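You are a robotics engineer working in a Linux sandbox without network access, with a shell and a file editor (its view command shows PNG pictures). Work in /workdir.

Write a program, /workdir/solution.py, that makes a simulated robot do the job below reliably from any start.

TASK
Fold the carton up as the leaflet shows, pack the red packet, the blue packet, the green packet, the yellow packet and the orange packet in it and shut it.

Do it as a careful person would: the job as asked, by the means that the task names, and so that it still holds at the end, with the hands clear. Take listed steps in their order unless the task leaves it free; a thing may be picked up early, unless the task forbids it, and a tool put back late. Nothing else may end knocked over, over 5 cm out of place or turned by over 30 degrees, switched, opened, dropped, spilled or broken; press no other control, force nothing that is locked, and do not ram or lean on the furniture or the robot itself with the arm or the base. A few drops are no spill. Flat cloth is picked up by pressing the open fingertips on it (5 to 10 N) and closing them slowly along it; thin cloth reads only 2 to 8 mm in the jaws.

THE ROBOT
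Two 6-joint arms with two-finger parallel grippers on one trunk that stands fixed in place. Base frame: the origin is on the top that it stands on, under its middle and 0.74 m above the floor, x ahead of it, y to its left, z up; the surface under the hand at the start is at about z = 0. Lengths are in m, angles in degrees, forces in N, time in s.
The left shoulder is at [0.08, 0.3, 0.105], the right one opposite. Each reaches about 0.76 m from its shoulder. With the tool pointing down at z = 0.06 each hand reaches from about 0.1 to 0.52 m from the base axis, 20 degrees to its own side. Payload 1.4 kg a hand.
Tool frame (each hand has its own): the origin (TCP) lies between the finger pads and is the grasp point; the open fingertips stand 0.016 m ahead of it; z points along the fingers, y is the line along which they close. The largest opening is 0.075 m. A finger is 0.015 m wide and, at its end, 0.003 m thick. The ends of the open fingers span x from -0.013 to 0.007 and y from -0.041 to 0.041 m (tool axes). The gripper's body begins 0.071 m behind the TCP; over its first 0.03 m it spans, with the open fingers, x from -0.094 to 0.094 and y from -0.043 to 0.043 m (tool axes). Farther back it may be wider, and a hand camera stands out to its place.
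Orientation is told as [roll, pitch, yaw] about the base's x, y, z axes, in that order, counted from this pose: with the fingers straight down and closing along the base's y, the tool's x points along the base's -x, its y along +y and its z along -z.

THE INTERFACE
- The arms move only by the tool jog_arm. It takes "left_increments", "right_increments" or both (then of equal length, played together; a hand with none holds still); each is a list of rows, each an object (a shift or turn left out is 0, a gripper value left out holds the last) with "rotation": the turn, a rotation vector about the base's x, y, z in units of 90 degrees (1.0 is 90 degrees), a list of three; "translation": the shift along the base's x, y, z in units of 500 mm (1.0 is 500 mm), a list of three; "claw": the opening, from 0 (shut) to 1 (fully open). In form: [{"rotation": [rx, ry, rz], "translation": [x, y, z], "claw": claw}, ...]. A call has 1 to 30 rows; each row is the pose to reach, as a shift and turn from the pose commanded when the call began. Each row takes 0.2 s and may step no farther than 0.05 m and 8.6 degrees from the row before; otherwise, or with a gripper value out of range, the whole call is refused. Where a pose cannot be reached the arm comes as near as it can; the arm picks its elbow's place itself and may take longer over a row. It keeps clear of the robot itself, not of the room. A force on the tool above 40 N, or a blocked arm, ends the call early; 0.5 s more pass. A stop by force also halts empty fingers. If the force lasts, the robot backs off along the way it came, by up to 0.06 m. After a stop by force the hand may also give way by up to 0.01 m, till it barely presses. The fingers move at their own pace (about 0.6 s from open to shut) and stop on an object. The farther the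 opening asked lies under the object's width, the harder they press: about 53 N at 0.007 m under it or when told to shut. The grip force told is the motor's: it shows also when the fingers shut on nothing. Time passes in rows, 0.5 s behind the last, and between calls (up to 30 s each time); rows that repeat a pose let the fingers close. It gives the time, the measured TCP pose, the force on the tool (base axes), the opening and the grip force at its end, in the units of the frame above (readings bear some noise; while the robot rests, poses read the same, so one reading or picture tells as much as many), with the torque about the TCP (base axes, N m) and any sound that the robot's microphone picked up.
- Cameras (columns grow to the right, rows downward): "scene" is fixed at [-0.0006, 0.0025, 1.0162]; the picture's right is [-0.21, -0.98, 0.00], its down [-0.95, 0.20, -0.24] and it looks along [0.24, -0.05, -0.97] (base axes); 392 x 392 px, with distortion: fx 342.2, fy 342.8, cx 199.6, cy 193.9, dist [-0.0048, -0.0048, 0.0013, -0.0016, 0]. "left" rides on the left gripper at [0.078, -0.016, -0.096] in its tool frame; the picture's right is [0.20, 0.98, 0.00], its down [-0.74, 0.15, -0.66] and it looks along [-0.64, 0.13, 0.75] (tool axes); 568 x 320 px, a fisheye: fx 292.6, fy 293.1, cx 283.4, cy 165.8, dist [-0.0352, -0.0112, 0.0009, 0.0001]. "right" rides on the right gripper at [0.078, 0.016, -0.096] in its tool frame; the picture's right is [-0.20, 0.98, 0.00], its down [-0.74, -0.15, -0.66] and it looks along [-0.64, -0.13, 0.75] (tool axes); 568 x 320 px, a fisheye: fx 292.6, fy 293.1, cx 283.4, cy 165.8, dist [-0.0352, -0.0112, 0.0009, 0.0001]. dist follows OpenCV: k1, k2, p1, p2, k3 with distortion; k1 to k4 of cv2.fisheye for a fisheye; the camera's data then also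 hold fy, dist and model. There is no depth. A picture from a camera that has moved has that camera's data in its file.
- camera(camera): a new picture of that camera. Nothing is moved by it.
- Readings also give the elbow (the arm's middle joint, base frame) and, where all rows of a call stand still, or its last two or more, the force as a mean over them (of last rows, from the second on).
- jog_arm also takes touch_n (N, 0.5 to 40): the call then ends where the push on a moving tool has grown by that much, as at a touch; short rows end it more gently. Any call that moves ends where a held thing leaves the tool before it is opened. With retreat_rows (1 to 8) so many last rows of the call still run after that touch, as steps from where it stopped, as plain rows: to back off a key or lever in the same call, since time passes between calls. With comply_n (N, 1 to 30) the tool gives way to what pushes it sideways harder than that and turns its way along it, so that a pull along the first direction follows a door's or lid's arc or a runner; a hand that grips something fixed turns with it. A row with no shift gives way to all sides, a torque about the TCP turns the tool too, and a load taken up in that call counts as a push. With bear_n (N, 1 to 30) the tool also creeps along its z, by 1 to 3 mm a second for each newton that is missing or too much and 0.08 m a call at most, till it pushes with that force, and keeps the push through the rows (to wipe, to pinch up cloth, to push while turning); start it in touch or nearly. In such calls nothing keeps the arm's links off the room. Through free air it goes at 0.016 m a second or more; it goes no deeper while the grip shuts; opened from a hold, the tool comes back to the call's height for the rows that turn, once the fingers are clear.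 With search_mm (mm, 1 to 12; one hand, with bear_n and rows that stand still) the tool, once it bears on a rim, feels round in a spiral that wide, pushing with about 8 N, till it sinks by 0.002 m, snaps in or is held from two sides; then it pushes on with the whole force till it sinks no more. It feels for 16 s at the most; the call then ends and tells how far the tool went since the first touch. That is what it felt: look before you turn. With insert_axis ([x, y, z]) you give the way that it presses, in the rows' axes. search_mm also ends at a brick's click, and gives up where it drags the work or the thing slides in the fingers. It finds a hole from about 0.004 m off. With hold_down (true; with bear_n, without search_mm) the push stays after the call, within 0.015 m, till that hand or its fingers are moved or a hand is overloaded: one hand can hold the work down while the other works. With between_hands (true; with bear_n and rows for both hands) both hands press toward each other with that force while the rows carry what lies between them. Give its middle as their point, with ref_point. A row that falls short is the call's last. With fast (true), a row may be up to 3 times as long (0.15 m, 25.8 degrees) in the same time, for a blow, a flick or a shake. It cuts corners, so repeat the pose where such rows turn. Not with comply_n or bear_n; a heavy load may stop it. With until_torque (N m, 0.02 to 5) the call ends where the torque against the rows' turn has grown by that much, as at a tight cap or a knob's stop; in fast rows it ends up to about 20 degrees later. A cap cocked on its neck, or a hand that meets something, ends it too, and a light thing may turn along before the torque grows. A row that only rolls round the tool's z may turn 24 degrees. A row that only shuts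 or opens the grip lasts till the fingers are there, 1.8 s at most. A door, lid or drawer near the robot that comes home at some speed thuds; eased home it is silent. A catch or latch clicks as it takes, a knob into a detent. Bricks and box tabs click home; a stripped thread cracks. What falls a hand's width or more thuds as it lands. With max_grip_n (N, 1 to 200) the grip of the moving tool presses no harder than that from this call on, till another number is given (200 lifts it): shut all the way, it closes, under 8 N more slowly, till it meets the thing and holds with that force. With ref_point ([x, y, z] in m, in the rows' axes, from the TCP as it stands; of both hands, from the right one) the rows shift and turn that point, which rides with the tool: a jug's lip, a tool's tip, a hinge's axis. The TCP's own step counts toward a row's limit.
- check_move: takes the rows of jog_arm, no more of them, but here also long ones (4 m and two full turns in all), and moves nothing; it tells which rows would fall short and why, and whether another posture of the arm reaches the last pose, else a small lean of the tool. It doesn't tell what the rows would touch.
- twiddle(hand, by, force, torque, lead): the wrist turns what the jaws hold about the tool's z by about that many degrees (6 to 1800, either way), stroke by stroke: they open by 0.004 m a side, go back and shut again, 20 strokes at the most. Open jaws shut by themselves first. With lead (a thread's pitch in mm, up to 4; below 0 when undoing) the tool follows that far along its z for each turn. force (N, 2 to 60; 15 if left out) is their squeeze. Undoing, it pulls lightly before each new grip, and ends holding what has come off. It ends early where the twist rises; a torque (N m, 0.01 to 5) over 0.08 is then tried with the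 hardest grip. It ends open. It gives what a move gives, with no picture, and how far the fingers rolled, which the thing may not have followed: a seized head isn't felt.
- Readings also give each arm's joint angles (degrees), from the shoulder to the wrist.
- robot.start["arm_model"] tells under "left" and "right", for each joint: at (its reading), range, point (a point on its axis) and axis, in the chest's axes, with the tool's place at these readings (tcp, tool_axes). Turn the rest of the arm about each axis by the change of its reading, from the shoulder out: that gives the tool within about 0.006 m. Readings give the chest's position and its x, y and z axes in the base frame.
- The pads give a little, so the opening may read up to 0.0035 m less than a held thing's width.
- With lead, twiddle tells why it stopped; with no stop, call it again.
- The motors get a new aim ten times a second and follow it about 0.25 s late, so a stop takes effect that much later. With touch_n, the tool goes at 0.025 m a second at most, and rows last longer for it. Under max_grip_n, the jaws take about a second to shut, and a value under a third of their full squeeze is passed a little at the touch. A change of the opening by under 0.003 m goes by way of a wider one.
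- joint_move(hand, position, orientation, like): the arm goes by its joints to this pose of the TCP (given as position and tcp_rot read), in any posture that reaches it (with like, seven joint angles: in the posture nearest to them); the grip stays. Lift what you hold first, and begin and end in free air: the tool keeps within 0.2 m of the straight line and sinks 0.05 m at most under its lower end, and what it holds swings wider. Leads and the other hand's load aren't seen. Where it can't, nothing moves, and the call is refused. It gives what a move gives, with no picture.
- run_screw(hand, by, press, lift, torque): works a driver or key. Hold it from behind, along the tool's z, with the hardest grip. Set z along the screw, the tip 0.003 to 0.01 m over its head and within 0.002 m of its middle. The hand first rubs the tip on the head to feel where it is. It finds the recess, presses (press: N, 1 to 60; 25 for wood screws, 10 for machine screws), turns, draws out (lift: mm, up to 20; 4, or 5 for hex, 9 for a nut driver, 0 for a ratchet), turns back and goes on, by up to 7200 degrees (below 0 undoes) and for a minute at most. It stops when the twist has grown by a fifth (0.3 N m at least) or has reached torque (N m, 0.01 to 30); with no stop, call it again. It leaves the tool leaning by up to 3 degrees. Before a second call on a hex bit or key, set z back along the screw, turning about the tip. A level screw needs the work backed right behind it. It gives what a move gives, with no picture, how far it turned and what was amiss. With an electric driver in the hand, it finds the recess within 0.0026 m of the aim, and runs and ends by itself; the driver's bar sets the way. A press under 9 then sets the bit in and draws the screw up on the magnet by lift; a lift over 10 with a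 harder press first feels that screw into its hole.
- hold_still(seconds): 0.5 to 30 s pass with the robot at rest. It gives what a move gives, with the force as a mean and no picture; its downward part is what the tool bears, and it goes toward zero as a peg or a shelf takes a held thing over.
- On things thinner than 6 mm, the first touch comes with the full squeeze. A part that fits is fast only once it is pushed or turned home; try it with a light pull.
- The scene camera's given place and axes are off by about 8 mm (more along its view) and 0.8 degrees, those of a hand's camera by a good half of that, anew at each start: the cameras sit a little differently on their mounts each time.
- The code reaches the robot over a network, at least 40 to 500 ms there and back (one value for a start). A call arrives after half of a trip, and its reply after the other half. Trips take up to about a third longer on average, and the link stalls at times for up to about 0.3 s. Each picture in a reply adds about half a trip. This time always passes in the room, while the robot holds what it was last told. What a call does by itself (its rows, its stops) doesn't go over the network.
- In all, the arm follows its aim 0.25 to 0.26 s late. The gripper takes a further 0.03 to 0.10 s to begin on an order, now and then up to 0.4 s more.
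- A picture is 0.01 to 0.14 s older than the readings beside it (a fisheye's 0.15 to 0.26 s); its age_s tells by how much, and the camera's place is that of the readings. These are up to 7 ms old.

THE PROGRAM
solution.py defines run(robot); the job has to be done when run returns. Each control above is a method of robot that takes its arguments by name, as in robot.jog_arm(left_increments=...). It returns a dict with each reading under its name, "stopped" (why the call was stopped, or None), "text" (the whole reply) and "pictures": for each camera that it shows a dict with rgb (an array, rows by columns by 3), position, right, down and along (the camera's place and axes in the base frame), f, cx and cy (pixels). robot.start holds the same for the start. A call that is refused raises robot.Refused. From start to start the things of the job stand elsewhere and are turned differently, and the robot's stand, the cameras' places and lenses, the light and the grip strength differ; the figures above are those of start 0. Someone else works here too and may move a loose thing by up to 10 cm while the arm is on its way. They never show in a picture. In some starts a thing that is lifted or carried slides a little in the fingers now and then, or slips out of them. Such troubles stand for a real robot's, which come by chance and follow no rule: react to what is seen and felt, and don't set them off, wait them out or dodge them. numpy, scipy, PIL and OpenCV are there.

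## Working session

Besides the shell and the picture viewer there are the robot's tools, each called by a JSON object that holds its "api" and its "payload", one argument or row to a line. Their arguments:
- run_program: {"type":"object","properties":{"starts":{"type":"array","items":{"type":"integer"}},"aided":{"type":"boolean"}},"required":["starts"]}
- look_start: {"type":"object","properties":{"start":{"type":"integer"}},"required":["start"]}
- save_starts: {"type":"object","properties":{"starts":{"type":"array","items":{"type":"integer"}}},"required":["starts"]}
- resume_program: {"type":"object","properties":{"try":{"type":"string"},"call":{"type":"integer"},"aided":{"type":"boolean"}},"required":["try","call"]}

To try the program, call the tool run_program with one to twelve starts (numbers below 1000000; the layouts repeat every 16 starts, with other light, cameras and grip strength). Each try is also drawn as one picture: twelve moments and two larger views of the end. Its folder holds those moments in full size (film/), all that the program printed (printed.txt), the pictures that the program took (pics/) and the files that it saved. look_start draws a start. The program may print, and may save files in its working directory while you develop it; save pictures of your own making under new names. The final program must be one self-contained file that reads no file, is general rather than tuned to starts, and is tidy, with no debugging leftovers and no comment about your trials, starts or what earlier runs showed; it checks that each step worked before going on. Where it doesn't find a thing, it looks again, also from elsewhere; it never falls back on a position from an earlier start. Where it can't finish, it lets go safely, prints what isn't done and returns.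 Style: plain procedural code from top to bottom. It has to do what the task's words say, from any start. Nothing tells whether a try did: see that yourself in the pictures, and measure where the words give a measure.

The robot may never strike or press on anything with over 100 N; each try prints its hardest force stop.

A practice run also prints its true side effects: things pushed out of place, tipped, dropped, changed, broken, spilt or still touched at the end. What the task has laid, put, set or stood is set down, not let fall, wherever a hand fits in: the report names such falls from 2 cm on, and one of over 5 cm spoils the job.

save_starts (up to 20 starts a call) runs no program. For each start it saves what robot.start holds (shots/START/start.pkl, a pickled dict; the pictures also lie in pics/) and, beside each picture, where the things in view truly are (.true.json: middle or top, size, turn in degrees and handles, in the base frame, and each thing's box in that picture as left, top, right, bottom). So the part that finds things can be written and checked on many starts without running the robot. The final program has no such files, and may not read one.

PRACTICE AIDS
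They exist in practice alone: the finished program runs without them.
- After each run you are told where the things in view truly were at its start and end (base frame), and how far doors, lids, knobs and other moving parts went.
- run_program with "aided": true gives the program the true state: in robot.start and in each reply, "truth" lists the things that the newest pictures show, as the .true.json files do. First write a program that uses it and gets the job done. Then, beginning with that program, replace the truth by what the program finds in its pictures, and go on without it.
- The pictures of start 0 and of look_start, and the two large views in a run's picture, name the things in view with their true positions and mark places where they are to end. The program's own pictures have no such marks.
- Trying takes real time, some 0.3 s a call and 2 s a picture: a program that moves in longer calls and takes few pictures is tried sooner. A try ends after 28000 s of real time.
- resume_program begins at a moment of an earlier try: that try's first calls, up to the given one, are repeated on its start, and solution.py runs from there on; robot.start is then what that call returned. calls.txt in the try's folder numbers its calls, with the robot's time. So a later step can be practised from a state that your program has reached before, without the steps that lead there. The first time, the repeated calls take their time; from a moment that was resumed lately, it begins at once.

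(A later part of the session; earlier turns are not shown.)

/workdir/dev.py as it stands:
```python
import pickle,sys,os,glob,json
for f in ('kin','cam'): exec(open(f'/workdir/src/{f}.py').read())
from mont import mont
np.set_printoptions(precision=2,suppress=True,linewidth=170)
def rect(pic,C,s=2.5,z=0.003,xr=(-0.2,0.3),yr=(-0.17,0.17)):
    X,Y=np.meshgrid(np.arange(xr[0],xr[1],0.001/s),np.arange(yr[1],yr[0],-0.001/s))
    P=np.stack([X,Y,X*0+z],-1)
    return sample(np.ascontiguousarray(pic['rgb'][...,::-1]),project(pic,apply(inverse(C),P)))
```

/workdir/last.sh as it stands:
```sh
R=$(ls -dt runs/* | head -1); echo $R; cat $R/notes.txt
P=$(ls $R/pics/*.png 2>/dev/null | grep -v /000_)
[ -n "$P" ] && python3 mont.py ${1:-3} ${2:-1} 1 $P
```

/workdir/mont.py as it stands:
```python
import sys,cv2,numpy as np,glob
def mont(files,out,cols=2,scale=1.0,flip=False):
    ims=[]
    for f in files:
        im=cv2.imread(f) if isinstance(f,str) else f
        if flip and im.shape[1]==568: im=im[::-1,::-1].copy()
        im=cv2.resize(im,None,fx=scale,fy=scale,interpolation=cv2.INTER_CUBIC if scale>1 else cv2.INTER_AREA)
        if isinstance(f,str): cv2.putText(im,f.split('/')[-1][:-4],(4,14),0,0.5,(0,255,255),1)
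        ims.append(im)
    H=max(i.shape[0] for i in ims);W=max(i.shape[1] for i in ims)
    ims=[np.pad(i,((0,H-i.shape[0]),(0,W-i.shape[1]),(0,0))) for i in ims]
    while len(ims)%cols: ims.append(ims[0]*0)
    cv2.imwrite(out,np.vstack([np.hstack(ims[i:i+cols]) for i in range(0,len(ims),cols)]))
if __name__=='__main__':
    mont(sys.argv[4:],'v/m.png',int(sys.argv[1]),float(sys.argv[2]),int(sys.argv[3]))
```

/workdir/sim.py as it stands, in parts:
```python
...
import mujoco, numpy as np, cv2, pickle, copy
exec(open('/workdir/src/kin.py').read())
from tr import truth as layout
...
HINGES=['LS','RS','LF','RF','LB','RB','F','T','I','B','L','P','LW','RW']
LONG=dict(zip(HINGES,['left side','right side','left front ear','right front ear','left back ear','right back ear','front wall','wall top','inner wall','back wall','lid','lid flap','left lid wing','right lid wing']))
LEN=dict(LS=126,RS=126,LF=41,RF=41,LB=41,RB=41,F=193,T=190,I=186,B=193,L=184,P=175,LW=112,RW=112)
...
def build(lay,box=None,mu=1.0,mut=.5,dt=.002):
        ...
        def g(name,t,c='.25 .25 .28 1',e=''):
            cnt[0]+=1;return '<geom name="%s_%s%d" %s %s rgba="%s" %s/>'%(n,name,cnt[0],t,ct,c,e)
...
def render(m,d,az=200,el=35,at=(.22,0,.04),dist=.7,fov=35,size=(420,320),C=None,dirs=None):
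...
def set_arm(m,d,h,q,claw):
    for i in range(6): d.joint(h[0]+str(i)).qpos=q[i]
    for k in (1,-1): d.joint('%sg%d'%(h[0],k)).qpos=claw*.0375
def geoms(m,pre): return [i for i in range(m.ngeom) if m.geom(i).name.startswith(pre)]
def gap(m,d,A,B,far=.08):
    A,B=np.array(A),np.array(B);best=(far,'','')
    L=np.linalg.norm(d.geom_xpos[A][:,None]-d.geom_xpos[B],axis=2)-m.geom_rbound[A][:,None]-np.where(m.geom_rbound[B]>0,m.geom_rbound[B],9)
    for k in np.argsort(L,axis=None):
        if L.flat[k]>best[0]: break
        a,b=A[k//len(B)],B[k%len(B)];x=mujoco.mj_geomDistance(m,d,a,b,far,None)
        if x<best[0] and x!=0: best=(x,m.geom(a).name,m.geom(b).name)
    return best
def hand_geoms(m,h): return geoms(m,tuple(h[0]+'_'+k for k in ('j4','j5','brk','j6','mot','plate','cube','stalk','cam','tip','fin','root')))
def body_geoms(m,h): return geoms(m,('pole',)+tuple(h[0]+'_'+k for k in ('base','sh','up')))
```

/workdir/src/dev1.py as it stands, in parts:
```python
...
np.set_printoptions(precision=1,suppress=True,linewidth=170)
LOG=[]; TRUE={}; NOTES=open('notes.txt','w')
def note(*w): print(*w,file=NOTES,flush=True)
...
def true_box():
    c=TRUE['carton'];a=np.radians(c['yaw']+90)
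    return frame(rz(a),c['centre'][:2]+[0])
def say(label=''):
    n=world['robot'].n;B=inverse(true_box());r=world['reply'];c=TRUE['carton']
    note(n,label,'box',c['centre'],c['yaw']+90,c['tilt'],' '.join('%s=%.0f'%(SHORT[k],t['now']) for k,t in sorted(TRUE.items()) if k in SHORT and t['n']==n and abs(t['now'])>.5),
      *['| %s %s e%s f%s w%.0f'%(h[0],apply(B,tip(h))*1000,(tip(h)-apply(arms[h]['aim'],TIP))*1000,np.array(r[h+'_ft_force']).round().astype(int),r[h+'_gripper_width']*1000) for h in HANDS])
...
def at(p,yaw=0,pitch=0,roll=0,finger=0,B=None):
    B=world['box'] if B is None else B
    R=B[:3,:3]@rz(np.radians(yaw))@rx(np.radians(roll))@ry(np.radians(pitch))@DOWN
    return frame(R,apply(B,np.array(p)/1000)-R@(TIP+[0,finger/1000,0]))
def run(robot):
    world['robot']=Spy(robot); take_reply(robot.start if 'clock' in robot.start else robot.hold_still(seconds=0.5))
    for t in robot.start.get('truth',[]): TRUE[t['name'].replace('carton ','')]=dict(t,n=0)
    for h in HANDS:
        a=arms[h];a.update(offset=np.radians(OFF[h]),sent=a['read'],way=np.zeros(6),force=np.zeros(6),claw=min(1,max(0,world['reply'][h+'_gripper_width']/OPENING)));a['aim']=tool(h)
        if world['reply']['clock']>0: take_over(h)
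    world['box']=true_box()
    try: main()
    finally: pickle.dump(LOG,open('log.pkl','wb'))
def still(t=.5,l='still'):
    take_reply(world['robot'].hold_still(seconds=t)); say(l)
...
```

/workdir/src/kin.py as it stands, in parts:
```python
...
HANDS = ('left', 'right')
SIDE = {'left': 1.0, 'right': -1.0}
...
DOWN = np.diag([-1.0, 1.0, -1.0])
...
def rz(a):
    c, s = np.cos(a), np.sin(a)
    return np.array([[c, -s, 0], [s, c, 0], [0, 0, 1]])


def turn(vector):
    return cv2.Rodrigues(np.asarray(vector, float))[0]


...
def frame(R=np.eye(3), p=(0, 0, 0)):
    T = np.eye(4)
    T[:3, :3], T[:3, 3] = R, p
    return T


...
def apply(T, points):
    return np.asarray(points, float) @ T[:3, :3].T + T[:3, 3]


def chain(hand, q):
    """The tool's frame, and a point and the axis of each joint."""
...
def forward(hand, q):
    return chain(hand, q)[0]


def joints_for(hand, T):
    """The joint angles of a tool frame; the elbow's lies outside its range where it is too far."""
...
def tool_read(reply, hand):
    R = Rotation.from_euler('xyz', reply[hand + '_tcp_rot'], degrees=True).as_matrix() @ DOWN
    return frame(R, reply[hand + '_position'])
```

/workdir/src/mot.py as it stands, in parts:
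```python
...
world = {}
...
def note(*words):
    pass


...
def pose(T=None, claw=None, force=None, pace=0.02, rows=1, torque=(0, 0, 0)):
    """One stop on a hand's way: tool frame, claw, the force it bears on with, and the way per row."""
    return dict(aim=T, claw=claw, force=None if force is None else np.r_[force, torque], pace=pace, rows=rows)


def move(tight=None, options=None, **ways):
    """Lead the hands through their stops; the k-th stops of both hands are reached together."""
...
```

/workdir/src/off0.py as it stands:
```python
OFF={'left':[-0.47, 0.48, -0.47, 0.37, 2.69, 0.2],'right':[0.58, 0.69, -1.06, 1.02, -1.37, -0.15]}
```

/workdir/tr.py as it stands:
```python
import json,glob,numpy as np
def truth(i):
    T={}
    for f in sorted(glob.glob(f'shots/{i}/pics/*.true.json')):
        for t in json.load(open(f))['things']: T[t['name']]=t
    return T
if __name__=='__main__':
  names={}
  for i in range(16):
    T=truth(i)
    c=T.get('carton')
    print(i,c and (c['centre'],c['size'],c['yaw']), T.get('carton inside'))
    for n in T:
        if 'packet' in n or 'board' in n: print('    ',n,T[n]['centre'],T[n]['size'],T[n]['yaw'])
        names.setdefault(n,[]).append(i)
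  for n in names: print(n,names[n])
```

```bash
cd /workdir && cat >> sim.py <<'EOF'
class Refused(Exception): pass
def law(a,rest,top,dt,par):
    """Rest angles (degrees) after this step."""
    return np.maximum(rest,np.minimum(a-17,par['keep']*a))
class Robot:
    Refused=Refused
    def __init__(s,lay=0,box=None,offset=None,fold={},seed=0,keep=.46,stiff=3.0,noise=0,**kw):
        s.m,s.d=m,d=build(lay,box,**kw);st=pickle.load(open(f'/workdir/shots/{lay}/start.pkl','rb'));s.rng=np.random.default_rng(seed)
        s.off={h:np.zeros(6) if offset is None else np.radians(offset[h]) for h in HANDS}
        for h in HANDS: s.off[h]=s.off[h]+np.radians(s.rng.normal(0,noise,6)*[.5,.3,.3,1,1,1])
        s.qa={h:[m.joint(h[0]+str(i)).qposadr[0] for i in range(6)] for h in HANDS};s.act={'left':slice(0,6),'right':slice(7,13)}
        if noise:
            for h in HANDS: m.dof_frictionloss[[m.joint(h[0]+str(i)).dofadr[0] for i in range(6)]]*=s.rng.uniform(.8,1.2,6)
        s.cmd={h:tool_read(st,h) for h in HANDS};s.claw={h:1. for h in HANDS};s.aim={h:joints_for(h,s.cmd[h]) for h in HANDS};s.grip={h:53. for h in HANDS}
        for h in HANDS: set_arm(m,d,h,s.aim[h]+s.off[h],1);d.ctrl[s.act[h]]=s.aim[h]+s.off[h];d.ctrl[s.act[h].stop]=.0375
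        s.ha=[m.joint(n).qposadr[0] for n in HINGES];s.hj=[m.joint(n).id for n in HINGES]
        m.jnt_stiffness[s.hj]=[LEN[n]*stiff/1000 for n in HINGES]
        s.rest=np.array([fold.get(n,0.) for n in HINGES],float);s.top=s.rest.copy();s.par=dict(keep=keep);d.qpos[s.ha]=np.radians(s.rest)
        s.hand_of=np.array([{'l_':0,'r_':1}.get(m.geom(i).name[:2],-1) for i in range(m.ngeom)]);s.peak=0;s.touched={};s.film=[];s.fail=[]
        s.k=mujoco.MjData(m);s.wait(.3);s.start=s.reply()
    def wait(s,t,way=None):
        m,d=s.m,s.d;n=round(t/.02);f6=np.zeros(6)
        for i in range(n):
            for h in HANDS:
                if way and h in way: s.aim[h]=way[h][0]+(way[h][1]-way[h][0])*(i+1)/n
                a=s.act[h];d.ctrl[a]+=(s.aim[h]+s.off[h]-d.ctrl[a])*.15
                d.ctrl[a.stop]+=np.clip(s.claw[h]*.0375-(s.claw[h]<.01)*.003-d.ctrl[a.stop],-.00125,.00125);m.actuator_forcerange[a.stop,0]=-2*s.grip[h]
            a=np.degrees(d.qpos[s.ha]);s.top=np.maximum(s.top,a);s.rest=law(a,s.rest,s.top,.02,s.par);m.qpos_spring[s.ha]=np.radians(s.rest)
            mujoco.mj_step(m,d,round(.02/m.opt.timestep))
            if i%2: continue
            G=d.contact.geom;H=s.hand_of[G];F=np.zeros((2,3))
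            for c in np.flatnonzero(H.max(1)>=0):
                mujoco.mj_contactForce(m,d,c,f6);f=f6[:3]@d.contact.frame[c].reshape(3,3)
                for j in (0,1):
                    if H[c,j]>=0: F[H[c,j]]+=f*(2*j-1)
                if f6[0]>.3:
                    j=int(H[c,1]>=0);k=m.geom(G[c,j]).name.rstrip('0123456789')+':'+m.geom(G[c,1-j]).name;s.touched[k]=max(s.touched.get(k,0),round(f6[0]))
            s.peak=max(s.peak,np.linalg.norm(F,axis=1).max())
    def angles(s): return dict(zip(HINGES,np.degrees(s.d.qpos[s.ha])))
    def box(s): b=s.d.body('base');R=b.xmat.reshape(3,3);return frame(R,b.xpos-R[:,2]*.0015)
    def reply(s,text=''):
        d=s.d;r=dict(stopped=None,text=text,clock=d.time-.3)
        for h in HANDS:
            T,P,A=chain(h,d.qpos[s.qa[h]]-s.off[h]);J=np.hstack([np.cross(A,T[:3,3]-P),A]);w=-np.linalg.lstsq(J,d.actuator_force[s.act[h]],rcond=1e-3)[0]
            r.update({h+'_position':T[:3,3].tolist(),h+'_tcp_rot':Rotation.from_matrix(T[:3,:3]@DOWN).as_euler('xyz',degrees=True).tolist(),h+'_ft_force':w[:3].round(1).tolist(),h+'_torque':w[3:].round(2).tolist(),h+'_gripper_width':max(0,2*d.joint(h[0]+'g1').qpos[0])})
        B=s.box();r['truth']=[dict(name='carton',centre=(B[:3,3]+B[:3,2]*.0015).round(3).tolist(),yaw=round(np.degrees(np.arctan2(B[1,0],B[0,0]))-90),tilt=round(np.degrees(np.arccos(min(1,B[2,2])))))]
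        r['truth']+=[dict(name='carton '+LONG[n],now=round(a,1)) for n,a in s.angles().items()]
        return r
    def clear(s,Q):
        for h in HANDS: set_arm(s.m,s.k,h,Q[h],s.claw[h])
        mujoco.mj_kinematics(s.m,s.k)
        if not hasattr(s,'hg'): s.hg={h:hand_geoms(s.m,h) for h in HANDS};s.bg={h:body_geoms(s.m,h) for h in HANDS};s.ag={h:geoms(s.m,h[0]+'_') for h in HANDS}
        G=[gap(s.m,s.k,s.ag['left'],s.ag['right'],.03)]+[gap(s.m,s.k,s.hg[h],s.bg[h],.06) for h in HANDS]
        return min((g[0]-.025*(g[2]=='pole'),)+g[1:] for g in G)
    def jog_arm(s,max_grip_n=None,**kw):
        rows={h:kw[h+'_increments'] for h in HANDS if h+'_increments' in kw};S0=dict(s.cmd);s.peak=0;worst=(1,);s.wait(.1)
        for h in rows:
            if max_grip_n: s.grip[h]=min(53,max_grip_n)
        for step in zip(*rows.values()):
            way={}
            for h,row in zip(rows,step):
                s.cmd[h]=frame(turn(np.array(row['rotation'])*np.pi/2)@S0[h][:3,:3],S0[h][:3,3]+np.array(row['translation'])*.5);s.claw[h]=row['claw']
                way[h]=(s.aim[h],joints_for(h,s.cmd[h]))
            s.wait(.2,way);worst=min(worst,s.clear(s.aim))
        s.wait(.5)
        return s.reply('\n'.join(['PEAK %.0f N'%s.peak]*int(s.peak>33)+['NEAR %.0f %s %s'%(worst[0]*1000,*worst[1:])]*int(worst[0]<.02)) or 'clock')
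    def joint_move(s,hand,position,orientation):
        s.cmd[hand]=frame(Rotation.from_euler('xyz',orientation,degrees=True).as_matrix()@DOWN,position);s.wait(.5,{hand:(s.aim[hand],joints_for(hand,s.cmd[hand]))});s.wait(.5);return s.reply('clock')
    def hold_still(s,seconds): s.wait(seconds);return s.reply('clock')
    def shot(s,label,views=((200,35),),**kw):
        for az,el in views:
            im=render(s.m,s.d,az,el,at=s.box()[:3,3]+(.01,0,.05),**kw);cv2.putText(im,label,(4,14),0,.5,(0,255,255),1);s.film.append(im)
EOF
cat > local.py <<'EOF'
"""python3 local.py experiment.py 'dict(robot options)' 'regex of labels to draw' 'views'"""
import sys,re,os,time,sim
from mont import mont
def load(*files):
    G={'__name__':'prog'};os.chdir('/workdir')
    for f in files: exec(compile(open(f'src/{f}.py').read().replace("open('notes.txt','w')","__import__('sys').stdout").replace("pickle.dump(LOG,open('log.pkl','wb'))","0"),f,'exec'),G)
    return G
if __name__=='__main__':
    G=load('kin','mot','dev1','off0',sys.argv[1]);t=time.time()
    R=sim.Robot(offset=G['OFF'],**eval(sys.argv[2]));say=G['say'];pat=sys.argv[3] if len(sys.argv)>3 else '^$';views=eval(sys.argv[4]) if len(sys.argv)>4 else ((200,35),)
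    def say2(label=''):
        say(label)
        if R.touched: print('        ',R.touched);R.touched={}
        if re.search(pat,label): R.shot(label,views)
    G.update(say=say2,snap=lambda *c:0)
    try: G['run'](R)
    finally:
        print('%.0f s in %.0f s'%(R.d.time,time.time()-t))
        if R.film: mont(R.film,'v/m.png',min(len(R.film),4 if len(R.film)>6 else 3))
EOF
cat > src/e7.py <<'EOF'
def main():
    still(); world['box']=true_box(); ey=world['box'][:3,1]; ez=np.array([0,0,1.])
    H=lambda z: at((0,-35,z),60,-28)
    E=lambda y,z,roll: at((0,y,z),0,-15,roll)
    assert move(left=[pose(at((0,115,50),0,-10),1),pose(E(160,40,-30),0),pose(E(150,8,-30))],right=[pose(H(40),0),pose(H(12)),pose(H(5),rows=3),pose(force=(0,0,-10),rows=3)]); say('ready')
    assert move(left=pose(E(133,8,-30),rows=2)); say('at')
    for a,roll in ((40,-30),(60,-30),(75,-25),(90,-20),(110,-15),(130,-15),(150,-15),(165,-15)):
        c,s=np.cos(np.radians(a)),np.sin(np.radians(a)); f=3+a/30
        move(left=pose(E(96.5+36*c+4*s,1.5+36*s-4*c,roll),force=f*(-s*ey+min(c,.3)*ez),rows=3)); say('arc %d'%a)
EOF
python3 local.py e7 'dict(box=(.213,-.051,-8),fold=dict(LS=25))' 'at|60|90|130|165' '((180,15),)' | cut -c1-210
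```

```text
3 still box [0.213, -0.051, 0.001] -8 0 LS=25 | l [134.1 370.8  98.7] e[-0. -0. -0.] f[0 0 0] w75 | r [ 216.5 -213.7  106.8] e[-0. -0. -0.] f[0 0 0] w75
4 ready box [0.213, -0.051, 0.001] -8 0 LS=25 | l [ -2.2 155.7   3.8] e[-1.4  6.  -4.2] f[-1  6  8] w0 | r [ -2.6 -40.4   5.9] e[-3.4 -4.9  0.9] f[ 0 -6 21] w0
         {'r_tip:base': 5}
5 at box [0.213, -0.051, 0.001] -8 0 LS=25 | l [ -4.2 136.3   5.1] e[-3.7  3.8 -2.9] f[-10  10   0] w0 | r [ -2.6 -40.3   5.9] e[-3.3 -4.9  0.9] f[ 0 -6 21] w0
         {'r_tip:base': 5}
6 arc 40 box [0.213, -0.051, 0.001] -8 0 LS=41 | l [ -3.3 128.   17.3] e[-3.1  1.8 -4.2] f[  5   3 -13] w0 | r [ -2.6 -40.3   5.9] e[-3.3 -4.9  0.9] f[ 0 -6 21] w0
         {'r_tip:base': 5, 'l_tip:LS': 3}
7 arc 60 box [0.213, -0.051, 0.001] -8 0 LS=55 | l [ -3.4 120.1  25. ] e[-3.   2.6 -5.6] f[  5   5 -14] w0 | r [ -2.5 -40.2   5.8] e[-3.2 -4.8  0.8] f[ 0 -6 21] w0
         {'l_tip:LS': 4, 'r_tip:base': 9}
8 arc 75 box [0.213, -0.051, 0.001] -8 0 LS=68 | l [ -3.4 112.5  30.6] e[-3.   3.3 -4.6] f[-6 15 -8] w0 | r [ -2.5 -40.2   5.8] e[-3.2 -4.8  0.8] f[ 0 -6 21] w0
         {'l_tip:LS': 5, 'r_tip:base': 11}
9 arc 90 box [0.213, -0.051, 0.001] -8 0 LS=75 | l [ -3.4 108.7  32.4] e[-2.3  8.6 -5.1] f[-5 18 -5] w0 | r [ -2.4 -40.1   5.8] e[-3.1 -4.7  0.8] f[ 0 -6 21] w0
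         {'l_tip:LS': 5, 'r_tip:base': 10}
10 arc 110 box [0.213, -0.051, 0.001] -8 0 LS=83 | l [ -3.5 104.3  33.3] e[-1.2 16.7 -3.4] f[-4 21  0] w0 | r [ -2.4 -40.1   5.8] e[-3.1 -4.7  0.8] f[ 0 -6 21] w0
         {'l_tip:LS': 7, 'r_tip:base': 11}
11 arc 130 box [0.213, -0.051, 0.001] -8 0 LS=87 | l [ -3.4 101.7  27.4] e[ 0.2 25.5 -4.3] f[-4 23  6] w0 | r [ -2.3 -40.1   5.8] e[-3.  -4.7  0.8] f[ 0 -6 21] w0
         {'l_tip:LS': 11, 'r_tip:base': 12}
12 arc 150 box [0.213, -0.051, 0.001] -8 0 LS=90 | l [ -4.  100.   19.7] e[ 0.6 32.9 -3.3] f[-3 22 11] w0 | r [ -2.3 -40.1   5.8] e[-3.  -4.7  0.8] f[ 0 -6 21] w0
         {'l_tip:LS': 13, 'r_tip:base': 12, 'l_fin:LS': 8}
13 arc 165 box [0.213, -0.051, 0.001] -8 0 LS=96 RS=1 | l [-5.2 99.6  8.5] e[-0.  37.2 -6.2] f[ 4 12 20] w0 | r [ -2.2 -40.1   5.8] e[-2.9 -4.7  0.8] f[ 0 -6 21] w0
         {'l_tip:LS': 6, 'l_fin:LS': 10, 'r_tip:base': 11}
21 s in 4 s
```

View /workdir/v/m.png

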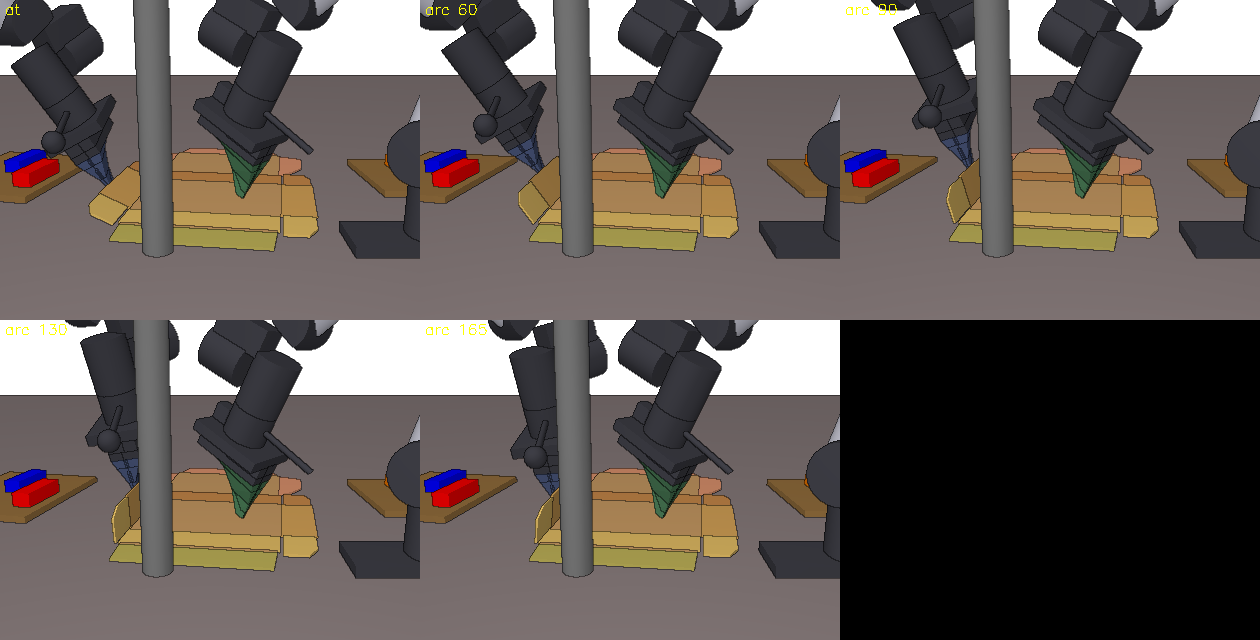

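```bash
cd /workdir && cat > src/e7.py <<'EOF'
def main():
    still(); world['box']=true_box(); ey=world['box'][:3,1]; ez=np.array([0,0,1.])
    H=lambda z: at((0,-45,z),60,-28)
    E=lambda y,z,roll: at((0,y,z),0,-15,roll)
    assert move(left=[pose(at((0,115,50),0,-10),1),pose(E(160,40,-30),0),pose(E(150,10,-30))],right=[pose(H(40),0),pose(H(12)),pose(H(5),rows=3),pose(force=(0,0,-16),rows=4)]); say('ready')
    now=lambda:TRUE['left side']['now']
    def arc(a,f,r=36):
        c,s=np.cos(np.radians(a)),np.sin(np.radians(a))
        return pose(E(96.5+r*c+5*s,1.5+r*s-5*c,np.interp(a,(90,130),(-30,-20))),force=f*(-s*ey+min(c-.15,.3)*ez),rows=1)
    f=4
    for goal,hold in ((85,.5),(85,20),(120,.5),(165,.5)):
        world['box']=true_box()
        a=now(); move(left=[arc(a-15,0),arc(a,1)]+[arc(b,f*(b-a+10)/(top-a+10)) for b in (np.arange(a+10,top,10) if f>4 else [])])
        for i in range(9):
            a=now()
            if a>goal-3: break
            if not move(left=[arc(a+7,f),arc(min(goal,a+14),f)]): break
            say('f %.0f'%f)
            if now()<a+9: f+=1.5
        top=now(); still(hold,'hold'); note(now())
        move(left=[arc(b,f*max(0,1-(top-b)/40)) for b in np.arange(top,top*.4-5,-10)]+[pose(E(150,30,-30))]); say('off'); note(now()); still(10); note(now())
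EOF
python3 local.py e7 'dict(box=(.213,-.051,-8),fold=dict(LS=25))' 'hold' '((170,15),)' | cut -d'|' -f1,2 | grep -v '{'; cat src/kin.py src/mot.py src/dev1.py src/off0.py src/e7.py > solution.py
```

```text
3 still box [0.213, -0.051, 0.001] -8 0 LS=25 | l [134.1 370.8  98.7] e[-0. -0. -0.] f[0 0 0] w75 
4 ready box [0.213, -0.051, 0.001] -8 0 LS=25 | l [ -2.2 155.7   5.8] e[-1.4  6.  -4.2] f[-1  6  7] w0 
6 f 4 box [0.213, -0.051, 0.001] -8 0 LS=40 | l [ -5.  128.7  16.9] e[-4.7  2.6 -4.7] f[  5   3 -13] w0 
7 f 4 box [0.213, -0.051, 0.001] -8 0 LS=47 | l [ -5.  125.   21.2] e[-4.5  3.8 -6.4] f[  5   4 -13] w0 
8 f 6 box [0.213, -0.051, 0.001] -8 0 LS=56 | l [ -4.9 119.6  25.7] e[-4.7  2.1 -4.9] f[  4   6 -12] w0 
9 f 7 box [0.213, -0.051, 0.001] -8 0 LS=64 | l [ -4.9 114.4  29.1] e[-4.8  1.5 -4.5] f[-4 13 -9] w0 
10 f 8 box [0.213, -0.051, 0.001] -8 0 LS=66 | l [ -4.9 113.3  29.7] e[-4.3  4.8 -5.9] f[-7 17 -6] w0 
11 f 10 box [0.213, -0.051, 0.001] -8 0 LS=70 | l [ -5.  110.9  30.7] e[-4.6  3.8 -5.3] f[-6 18 -6] w0 
   ! 12 jog_arm PEAK 35 N
12 f 12 box [0.213, -0.051, 0.001] -8 0 LS=78 | l [ -5.2 107.1  32. ] e[-4.8  2.7 -4.8] f[-6 19 -5] w0 
13 f 13 box [0.213, -0.051, 0.001] -8 0 LS=81 | l [ -5.3 105.3  32.5] e[-5.2  1.5 -4.5] f[-6 19 -5] w0 
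14 f 14 box [0.213, -0.051, 0.001] -8 0 LS=84 | l [ -5.4 103.5  33. ] e[-5.5 -0.3 -3.9] f[ 1  6 -2] w0 
15 hold box [0.213, -0.051, 0.001] -8 0 LS=84 | l [ -5.5 103.4  33.1] e[-5.6 -0.4 -3.8] f[ 1  6 -2] w0 
84.2
16 off box [0.213, -0.051, 0.001] -8 0 LS=39 | l [ -5.2 153.3  23.7] e[-4.7  4.  -6.3] f[  1  -6 -12] w0 
39.0
17 still box [0.213, -0.051, 0.001] -8 0 LS=39 | l [ -5.1 153.1  24.5] e[-4.6  3.8 -5.5] f[  2  -6 -11] w0 
39.0
   ! 18 jog_arm PEAK 38 N
19 hold box [0.213, -0.052, 0.001] -8 0 LS=91 | l [ -4.1 100.   37.8] e[-5.2 -8.6  1.9] f[-5 16 -6] w0 
90.7
20 off box [0.213, -0.052, 0.001] -8 0 LS=42 | l [ -5.4 154.3  23.8] e[-4.7  4.  -6.2] f[  1  -6 -12] w0 
42.4
21 still box [0.213, -0.052, 0.001] -8 0 LS=42 | l [ -5.2 154.1  24.5] e[-4.6  3.8 -5.5] f[  2  -6 -11] w0 
42.4
23 f 16 box [0.213, -0.052, 0.001] -8 0 LS=112 | l [-4.5 87.7 34. ] e[-5.  -3.7 -3.6] f[-5 22 -2] w0 
24 f 16 box [0.213, -0.052, 0.001] -8 0 LS=125 | l [-4.6 80.3 30.6] e[-4.9 -1.8 -4.6] f[-4 22  3] w0 
25 hold box [0.213, -0.052, 0.001] -8 0 LS=125 | l [-4.6 80.3 30.7] e[-4.9 -1.8 -4.5] f[-4 22  3] w0 
125.2
26 off box [0.213, -0.052, 0.001] -8 0 LS=59 | l [ -5.2 153.3  23.7] e[-4.7  4.  -6.3] f[10 -9 -3] w0 
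58.8
27 still box [0.213, -0.052, 0.001] -8 0 LS=59 | l [ -6.3 153.6  23.3] e[-5.7  4.5 -6.7] f[10 -9 -3] w0 
58.8
29 f 16 box [0.213, -0.052, 0.001] -8 0 LB=-6 LF=-5 LS=140 RS=1 | l [-4.7 72.6 26.2] e[-4.8  0.2 -3.1] f[-5 22 10] w0 
30 f 16 box [0.213, -0.052, 0.001] -8 0 LB=-10 LF=-10 LS=143 RS=1 | l [-4.7 71.2 24.1] e[-4.   5.3  2. ] f[-3 20 22] w0 
31 f 18 box [0.213, -0.052, 0.001] -8 0 LB=-12 LF=-12 LS=144 RS=1 | l [-4.7 71.2 23.3] e[-3.8  6.6  3.3] f[ 0 17 29] w0 
32 f 19 box [0.213, -0.052, 0.001] -8 0 LB=-13 LF=-12 LS=145 RS=1 | l [-4.7 71.3 22.8] e[-3.7  7.   3.4] f[ 0 17 31] w0 
33 f 20 box [0.213, -0.052, 0.001] -8 0 LB=-14 LF=-13 LS=145 RS=1 | l [-4.6 71.5 22.3] e[-3.6  7.4  3.2] f[ 0 17 33] w0 
   ! 34 jog_arm PEAK 34 N
34 f 22 box [0.213, -0.053, 0.001] -8 0 LB=-15 LF=-14 LS=146 RS=1 | l [-4.8 72.8 21.8] e[-3.6  7.7  2.9] f[ 0 17 35] w0 
   ! 35 jog_arm PEAK 36 N
35 f 24 box [0.213, -0.053, 0.001] -8 0 LB=-15 LF=-15 LS=146 RS=1 | l [-4.7 73.  21.4] e[-3.5  8.1  2.6] f[ 0 18 36] w0 
   ! 36 jog_arm PEAK 38 N
36 f 25 box [0.213, -0.053, 0.001] -8 0 LB=-16 LF=-16 LS=146 RS=1 | l [-4.7 73.3 21. ] e[-3.4  8.4  2.3] f[ 1 18 38] w0 
   ! 37 jog_arm PEAK 39 N
37 f 26 box [0.213, -0.053, 0.001] -8 0 LB=-17 LF=-16 LS=146 RS=1 | l [-4.7 73.6 20.6] e[-3.4  8.8  2.1] f[ 1 18 40] w0 
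38 hold box [0.213, -0.053, 0.001] -8 0 LB=-17 LF=-17 LS=146 RS=1 | l [-4.7 73.7 20.4] e[-3.4  8.9  2. ] f[ 1 18 40] w0 
146.4
   ! 39 jog_arm PEAK 40 N
39 off box [0.213, -0.053, 0.001] -8 0 LS=67 | l [ -5.3 154.3  23.8] e[-4.7  4.  -6.2] f[10 -9 -3] w0 
67.3
40 still box [0.213, -0.053, 0.001] -8 0 LS=67 | l [ -6.4 154.6  23.4] e[-5.7  4.4 -6.6] f[10 -9 -3] w0 
67.3
114 s in 17 s
```

{"api": "resume_program", "payload": {
  "try": "019_start0",
  "call": 29,
  "aided": true
}}

```text
start 0: the program crashed; ended at 72 s after 6 calls; force stops 1, the hardest at 40 N; side effects: spares box is still touched; picture: runs/021_start0/film.png
truly, at the start (base frame, m): carton middle [0.17, -0.045, 0.002], turned -119.0 degrees; red packet middle [0.272, 0.208, 0.019], turned 167.0 degrees; carton inside top [0.172, -0.046, 0.003], turned -119.0 degrees; blue packet middle [0.343, 0.248, 0.018], turned 167.0 degrees; green packet middle [0.297, 0.315, 0.019], turned 167.0 degrees; yellow packet middle [0.265, -0.42, 0.018], turned 93.0 degrees; orange packet middle [0.343, -0.375, 0.018], turned 93.0 degrees; left order board middle [0.314, 0.255, 0.005], turned 77.0 degrees; carton lid flap middle [0.391, -0.169, 0.002], turned to 0.0 degrees (shut 90.0, open 0.0); right order board middle [0.304, -0.398, 0.005], turned 3.0 degrees; carton right lid wing middle [0.271, -0.226, 0.002], turned to 0.0 degrees (shut 90.0, open 0.0); carton lid middle [0.322, -0.13, 0.002], turned to -0.0 degrees (shut 90.0, open 0.0); carton right back ear middle [0.19, -0.192, 0.002], turned to 0.0 degrees (shut 90.0, open 0.0); carton back wall middle [0.248, -0.089, 0.002], turned to -0.0 degrees (shut 90.0, open 0.0); carton left lid wing middle [0.377, -0.036, 0.002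], turned to 0.0 degrees (shut 90.0, open 0.0); orange t-shirt middle [0.411, 0.579, 0.035], its own corners (two of the hem, then the upper outer ends) [[0.383, 0.545, 0.006], [0.394, 0.603, 0.005], [0.379, 0.665, 0.005], [0.448, 0.531, 0.005]], the middle of its top edge [0.427, 0.635, 0.026], 20% lying open
truly, at the end (base frame, m): carton middle [0.213, -0.055, 0.002], turned -98.0 degrees; red packet middle [0.272, 0.208, 0.019], turned 167.0 degrees; carton inside top [0.215, -0.055, 0.003], turned -98.0 degrees; blue packet middle [0.343, 0.248, 0.018], turned 167.0 degrees; green packet middle [0.297, 0.315, 0.019], turned 167.0 degrees; yellow packet middle [0.265, -0.42, 0.018], turned 93.0 degrees; orange packet middle [0.343, -0.375, 0.018], turned 93.0 degrees; carton left side middle [0.229, 0.061, 0.011], turned to 24.8 degrees (shut 90.0, open 0.0); carton right side middle [0.198, -0.173, 0.002], turned to 0.1 degrees (shut 90.0, open 0.0); carton left front ear middle [0.138, 0.073, 0.011], turned to 0.1 degrees (shut 90.0, open 0.0); carton front wall middle [0.125, -0.043, 0.002], turned to 0.0 degrees (shut 90.0, open 0.0); carton left back ear middle [0.317, 0.049, 0.011], turned to 0.3 degrees (shut 90.0, open 0.0); carton back wall middle [0.302, -0.067, 0.002], turned to 0.0 degrees (shut 90.0, open 0.0); carton right front ear middle [0.107, -0.161, 0.002], turned to 0.1 degrees (shut 90.0, open 0.0); carton right back ear middle [0.285, -0.185, 0.002], turned to 0.2 degrees (shut 90.0, open 0.0); carton wall top middle [0.099, -0.04, 0.002], turned to -0.0 degrees (shut 90.0, open 0.0)
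truly, parts that move: carton lid flap turns from 90 (shut) to 0 (open) degrees: 0 at the start, 0 to 0 on the way, 0 at the end; carton right lid wing turns from 90 (shut) to 0 (open) degrees: 0 at the start, 0 to 0 on the way, 0 at the end; carton lid turns from 90 (shut) to 0 (open) degrees: -0 at the start, -0 to -0 on the way, -0 at the end; carton right back ear turns from 90 (shut) to 0 (open) degrees: 0 at the start, 0 to 0.2 on the way, 0.2 at the end; carton back wall turns from 90 (shut) to 0 (open) degrees: -0 at the start, -0 to 0.2 on the way, 0 at the end; carton left lid wing turns from 90 (shut) to 0 (open) degrees: 0 at the start, 0 to 0.1 on the way, 0.1 at the end; carton left side turns from 90 (shut) to 0 (open) degrees: 55.4 at the start, 24.8 to 55.4 on the way, 24.8 at the end; carton left back ear turns from 90 (shut) to 0 (open) degrees: 0.3 at the start, 0.3 to 0.3 on the way, 0.3 at the end
Traceback (most recent call last):
  File "solution.py", line 297, in run
    try: main()
         ~~~~^^
  File "solution.py", line 309, in main
    assert move(left=[pose(at((0,115,50),0,-10),1),pose(E(160,40,-30),0),pose(E(150,10,-30))],right=[pose(H(40),0),pose(H(12)),pose(H(5),rows=3),pose(force=(0,0,-16),rows=4)]); say('ready')
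           ~~~~^^^^^^^^^^^^^^^^^^^^^^^^^^^^^^^^^^^^^^^^^^^^^^^^^^^^^^^^^^^^^^^^^^^^^^^^^^^^^^^^^^^^^^^^^^^^^^^^^^^^^^^^^^^^^^^^^^^^^^^^^^^^^^^^^^^^^^^^^^^^^^^^^^^^^^^^^^^^^^^^
AssertionError
```

```bash
cd /workdir && sh last.sh 3 1 2>&1 | cut -d'|' -f1,2
```

```text
runs/021_start0
3 still box [0.213, -0.055, 0.002] -8.0 0 LS=25 | l [  0.3 114.   29.6] e[0.2 0.  0.1] f[0 0 0] w75 
   ! 4 jog_arm right hand out of reach, approached as far as the arm can: row 18 (row 18: the arm would meet the robot's body; short by 0.01 m and 2.0 degrees)
   ! 4 jog_arm stops so far: 1, the hardest at 40 N
   ! 4 jog_arm stopped in row 19 (left hand): the force on the tool passed its limit at 40 N (the readings are from after the stop); the commanded pose is now the measured one
   ! 5 joint_move stops so far: 1, the hardest at 40 N
   ! 6 joint_move stops so far: 1, the hardest at 40 N
```

```bash
cd /workdir && cat > t14.py <<'EOF'
import local,sim,numpy as np
G=local.load('kin','mot','dev1','off0','e7')
R=sim.Robot(offset=G['OFF'],box=(.213,-.055,-8),fold=dict(LS=25))
c=R.clear
def cl(Q):
    g=c(Q);print(round(g[0]*1000),g[1:],np.degrees(Q['right']).round(),(sim.forward('left',Q['left'])[:3,3]*1000).round());return g
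def main():
    G['move'](left=G['pose'](G['at']((0,114,30),0,-10)),right=G['pose'](G['at']((130,-170,80),70,-15)))
    R.clear=cl;G['say']=lambda l:(l=='ready' and exit());m0()
m0=G['main'];G['main']=main;G['run'](R)
EOF
python3 t14.py | tail -14;  python3 -c "
import cv2
im=cv2.imread('runs/021_start0/film.png');cv2.imwrite('v/m.png',im[600:])"
```

```text
30 ('', '') [ 54. -23.  52.  32.  -1.   3.] [226.  56.  79.]
30 ('', '') [ 54. -21.  53.  30.  -1.   3.] [224.  66.  68.]
30 ('', '') [ 54. -20.  54.  29.  -1.   3.] [226.  76.  66.]
30 ('', '') [ 54. -20.  55.  27.  -1.   3.] [227.  87.  63.]
30 ('', '') [ 54. -19.  56.  26.  -1.   3.] [228.  98.  61.]
30 ('', '') [ 54. -19.  57.  24.  -1.   3.] [230. 108.  59.]
30 ('', '') [ 54. -19.  57.  23.  -1.   3.] [228. 106.  40.]
30 ('', '') [ 54. -18.  58.  23.  -1.   3.] [227. 103.  30.]
30 ('', '') [ 54. -18.  58.  22.  -1.   3.] [226. 100.  20.]
30 ('', '') [ 54. -17.  59.  24.  -1.   3.] [226. 100.  20.]
30 ('', '') [ 54. -17.  60.  26.  -1.   3.] [226. 100.  20.]
29 ('r_cam25', 'r_sh13') [ 54. -16.  61.  27.  -1.   3.] [226. 100.  20.]
20 ('r_cam25', 'r_sh13') [ 54. -15.  62.  29.  -1.   3.] [226. 100.  20.]
20 ('r_cam25', 'r_sh13') [ 54. -15.  62.  29.  -1.   3.] [226. 100.  20.]
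```

View /workdir/v/m.png

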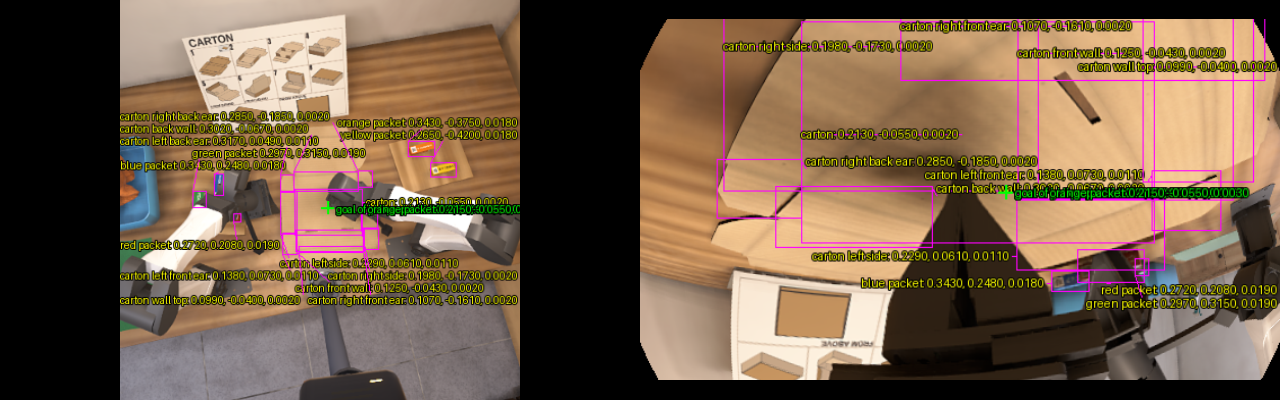

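```bash
cd /workdir && cat runs/021_start0/calls.txt | tail -7; ls runs/021_start0/film; python3 mont.py 3 1.3 0 $(ls runs/021_start0/film/* | tail -3)
```

```text
29 61.3 s jog_arm
30 62.3 s joint_move
31 63.3 s joint_move
32 64.7 s hold_still
33 69.9 s jog_arm
34 71.0 s joint_move
35 72.0 s joint_move
00_54s.png
01_54s.png
02_61s.png
03_61s.png
04_61s.png
05_61s.png
06_70s.png
07_70s.png
08_70s.png
09_70s.png
10_72s.png
11_72s.png
```

View /workdir/v/m.png

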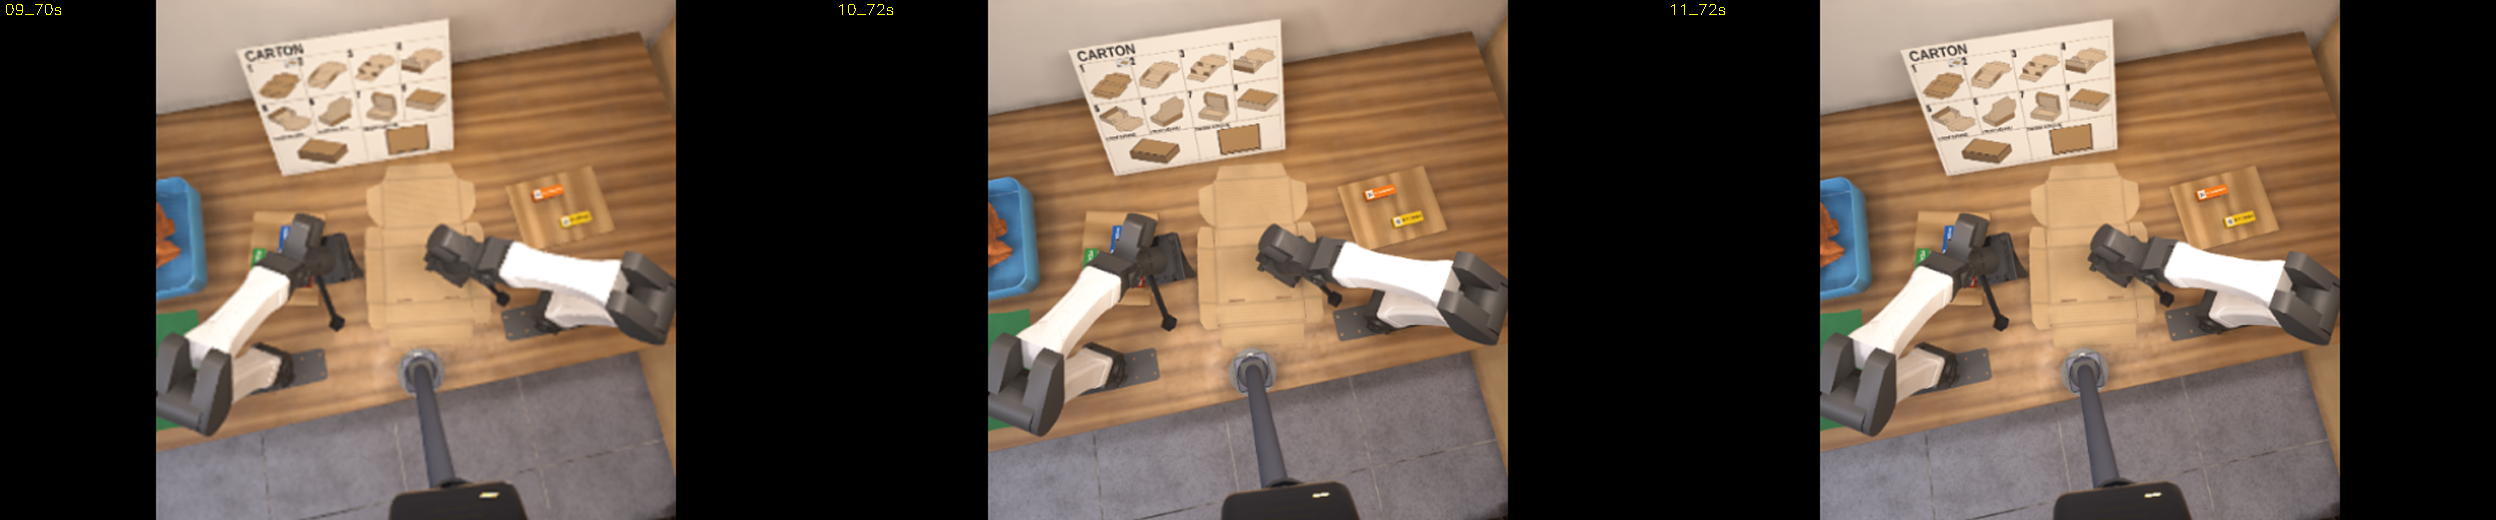

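```bash
cd /workdir && cat > t15.py <<'EOF'
from dev import *
import re,sim,mujoco
m,d=sim.build(0)
im=np.full((450,1200,3),255,np.uint8)
def dot(h,T,c):
    q=joints_for(h,T);p=rz(-q[0])@(apply(T,(.087,-SIDE[h]*.018,-.107))-(.06,.3*SIDE[h],0))*1000
    if abs(p[1])<45: cv2.circle(im,(int(p[0]*2),int(450-p[2]*2)),3,c,-1)
    if p[2]<130: cv2.circle(im,(500+int(p[0]*1.5),int(225-p[1]*1.5)),3,c,-1)
for s in (0,1):
  for k,W,t in pickle.load(open(f'runs/020_start{s}/log.pkl','rb')):
    M={x[0]:x for x in re.findall(r'(\w+) hand would fall short: [^(]*\(row (\d+): ([^;]*);',t)}
    if k!=0: continue
    for h in HANDS:
      if W[h][0][0][2,3]==.1: continue
      hit=h in M and 'meet' in M[h][2];i=int(M[h][1])-1 if h in M else 30
      for j in range(i): dot(h,W[h][j][0],(200,200,200))
      if hit and i: dot(h,W[h][i][0],(0,0,255))
dot('right',forward('right',np.radians([54,-17,59,24,-1,3])),(255,0,0));dot('right',forward('right',np.radians([54,-15,62,29,-1,3])),(255,100,0))
cv2.circle(im,(40,240),66,(0,0,0));cv2.rectangle(im,(0,450-136),(74,450),(0,0,0));cv2.circle(im,(500,225),55,(0,0,0))
cv2.imwrite('v/m.png',im[:,:900])
EOF
python3 t15.py
```

```text
(no output)
```

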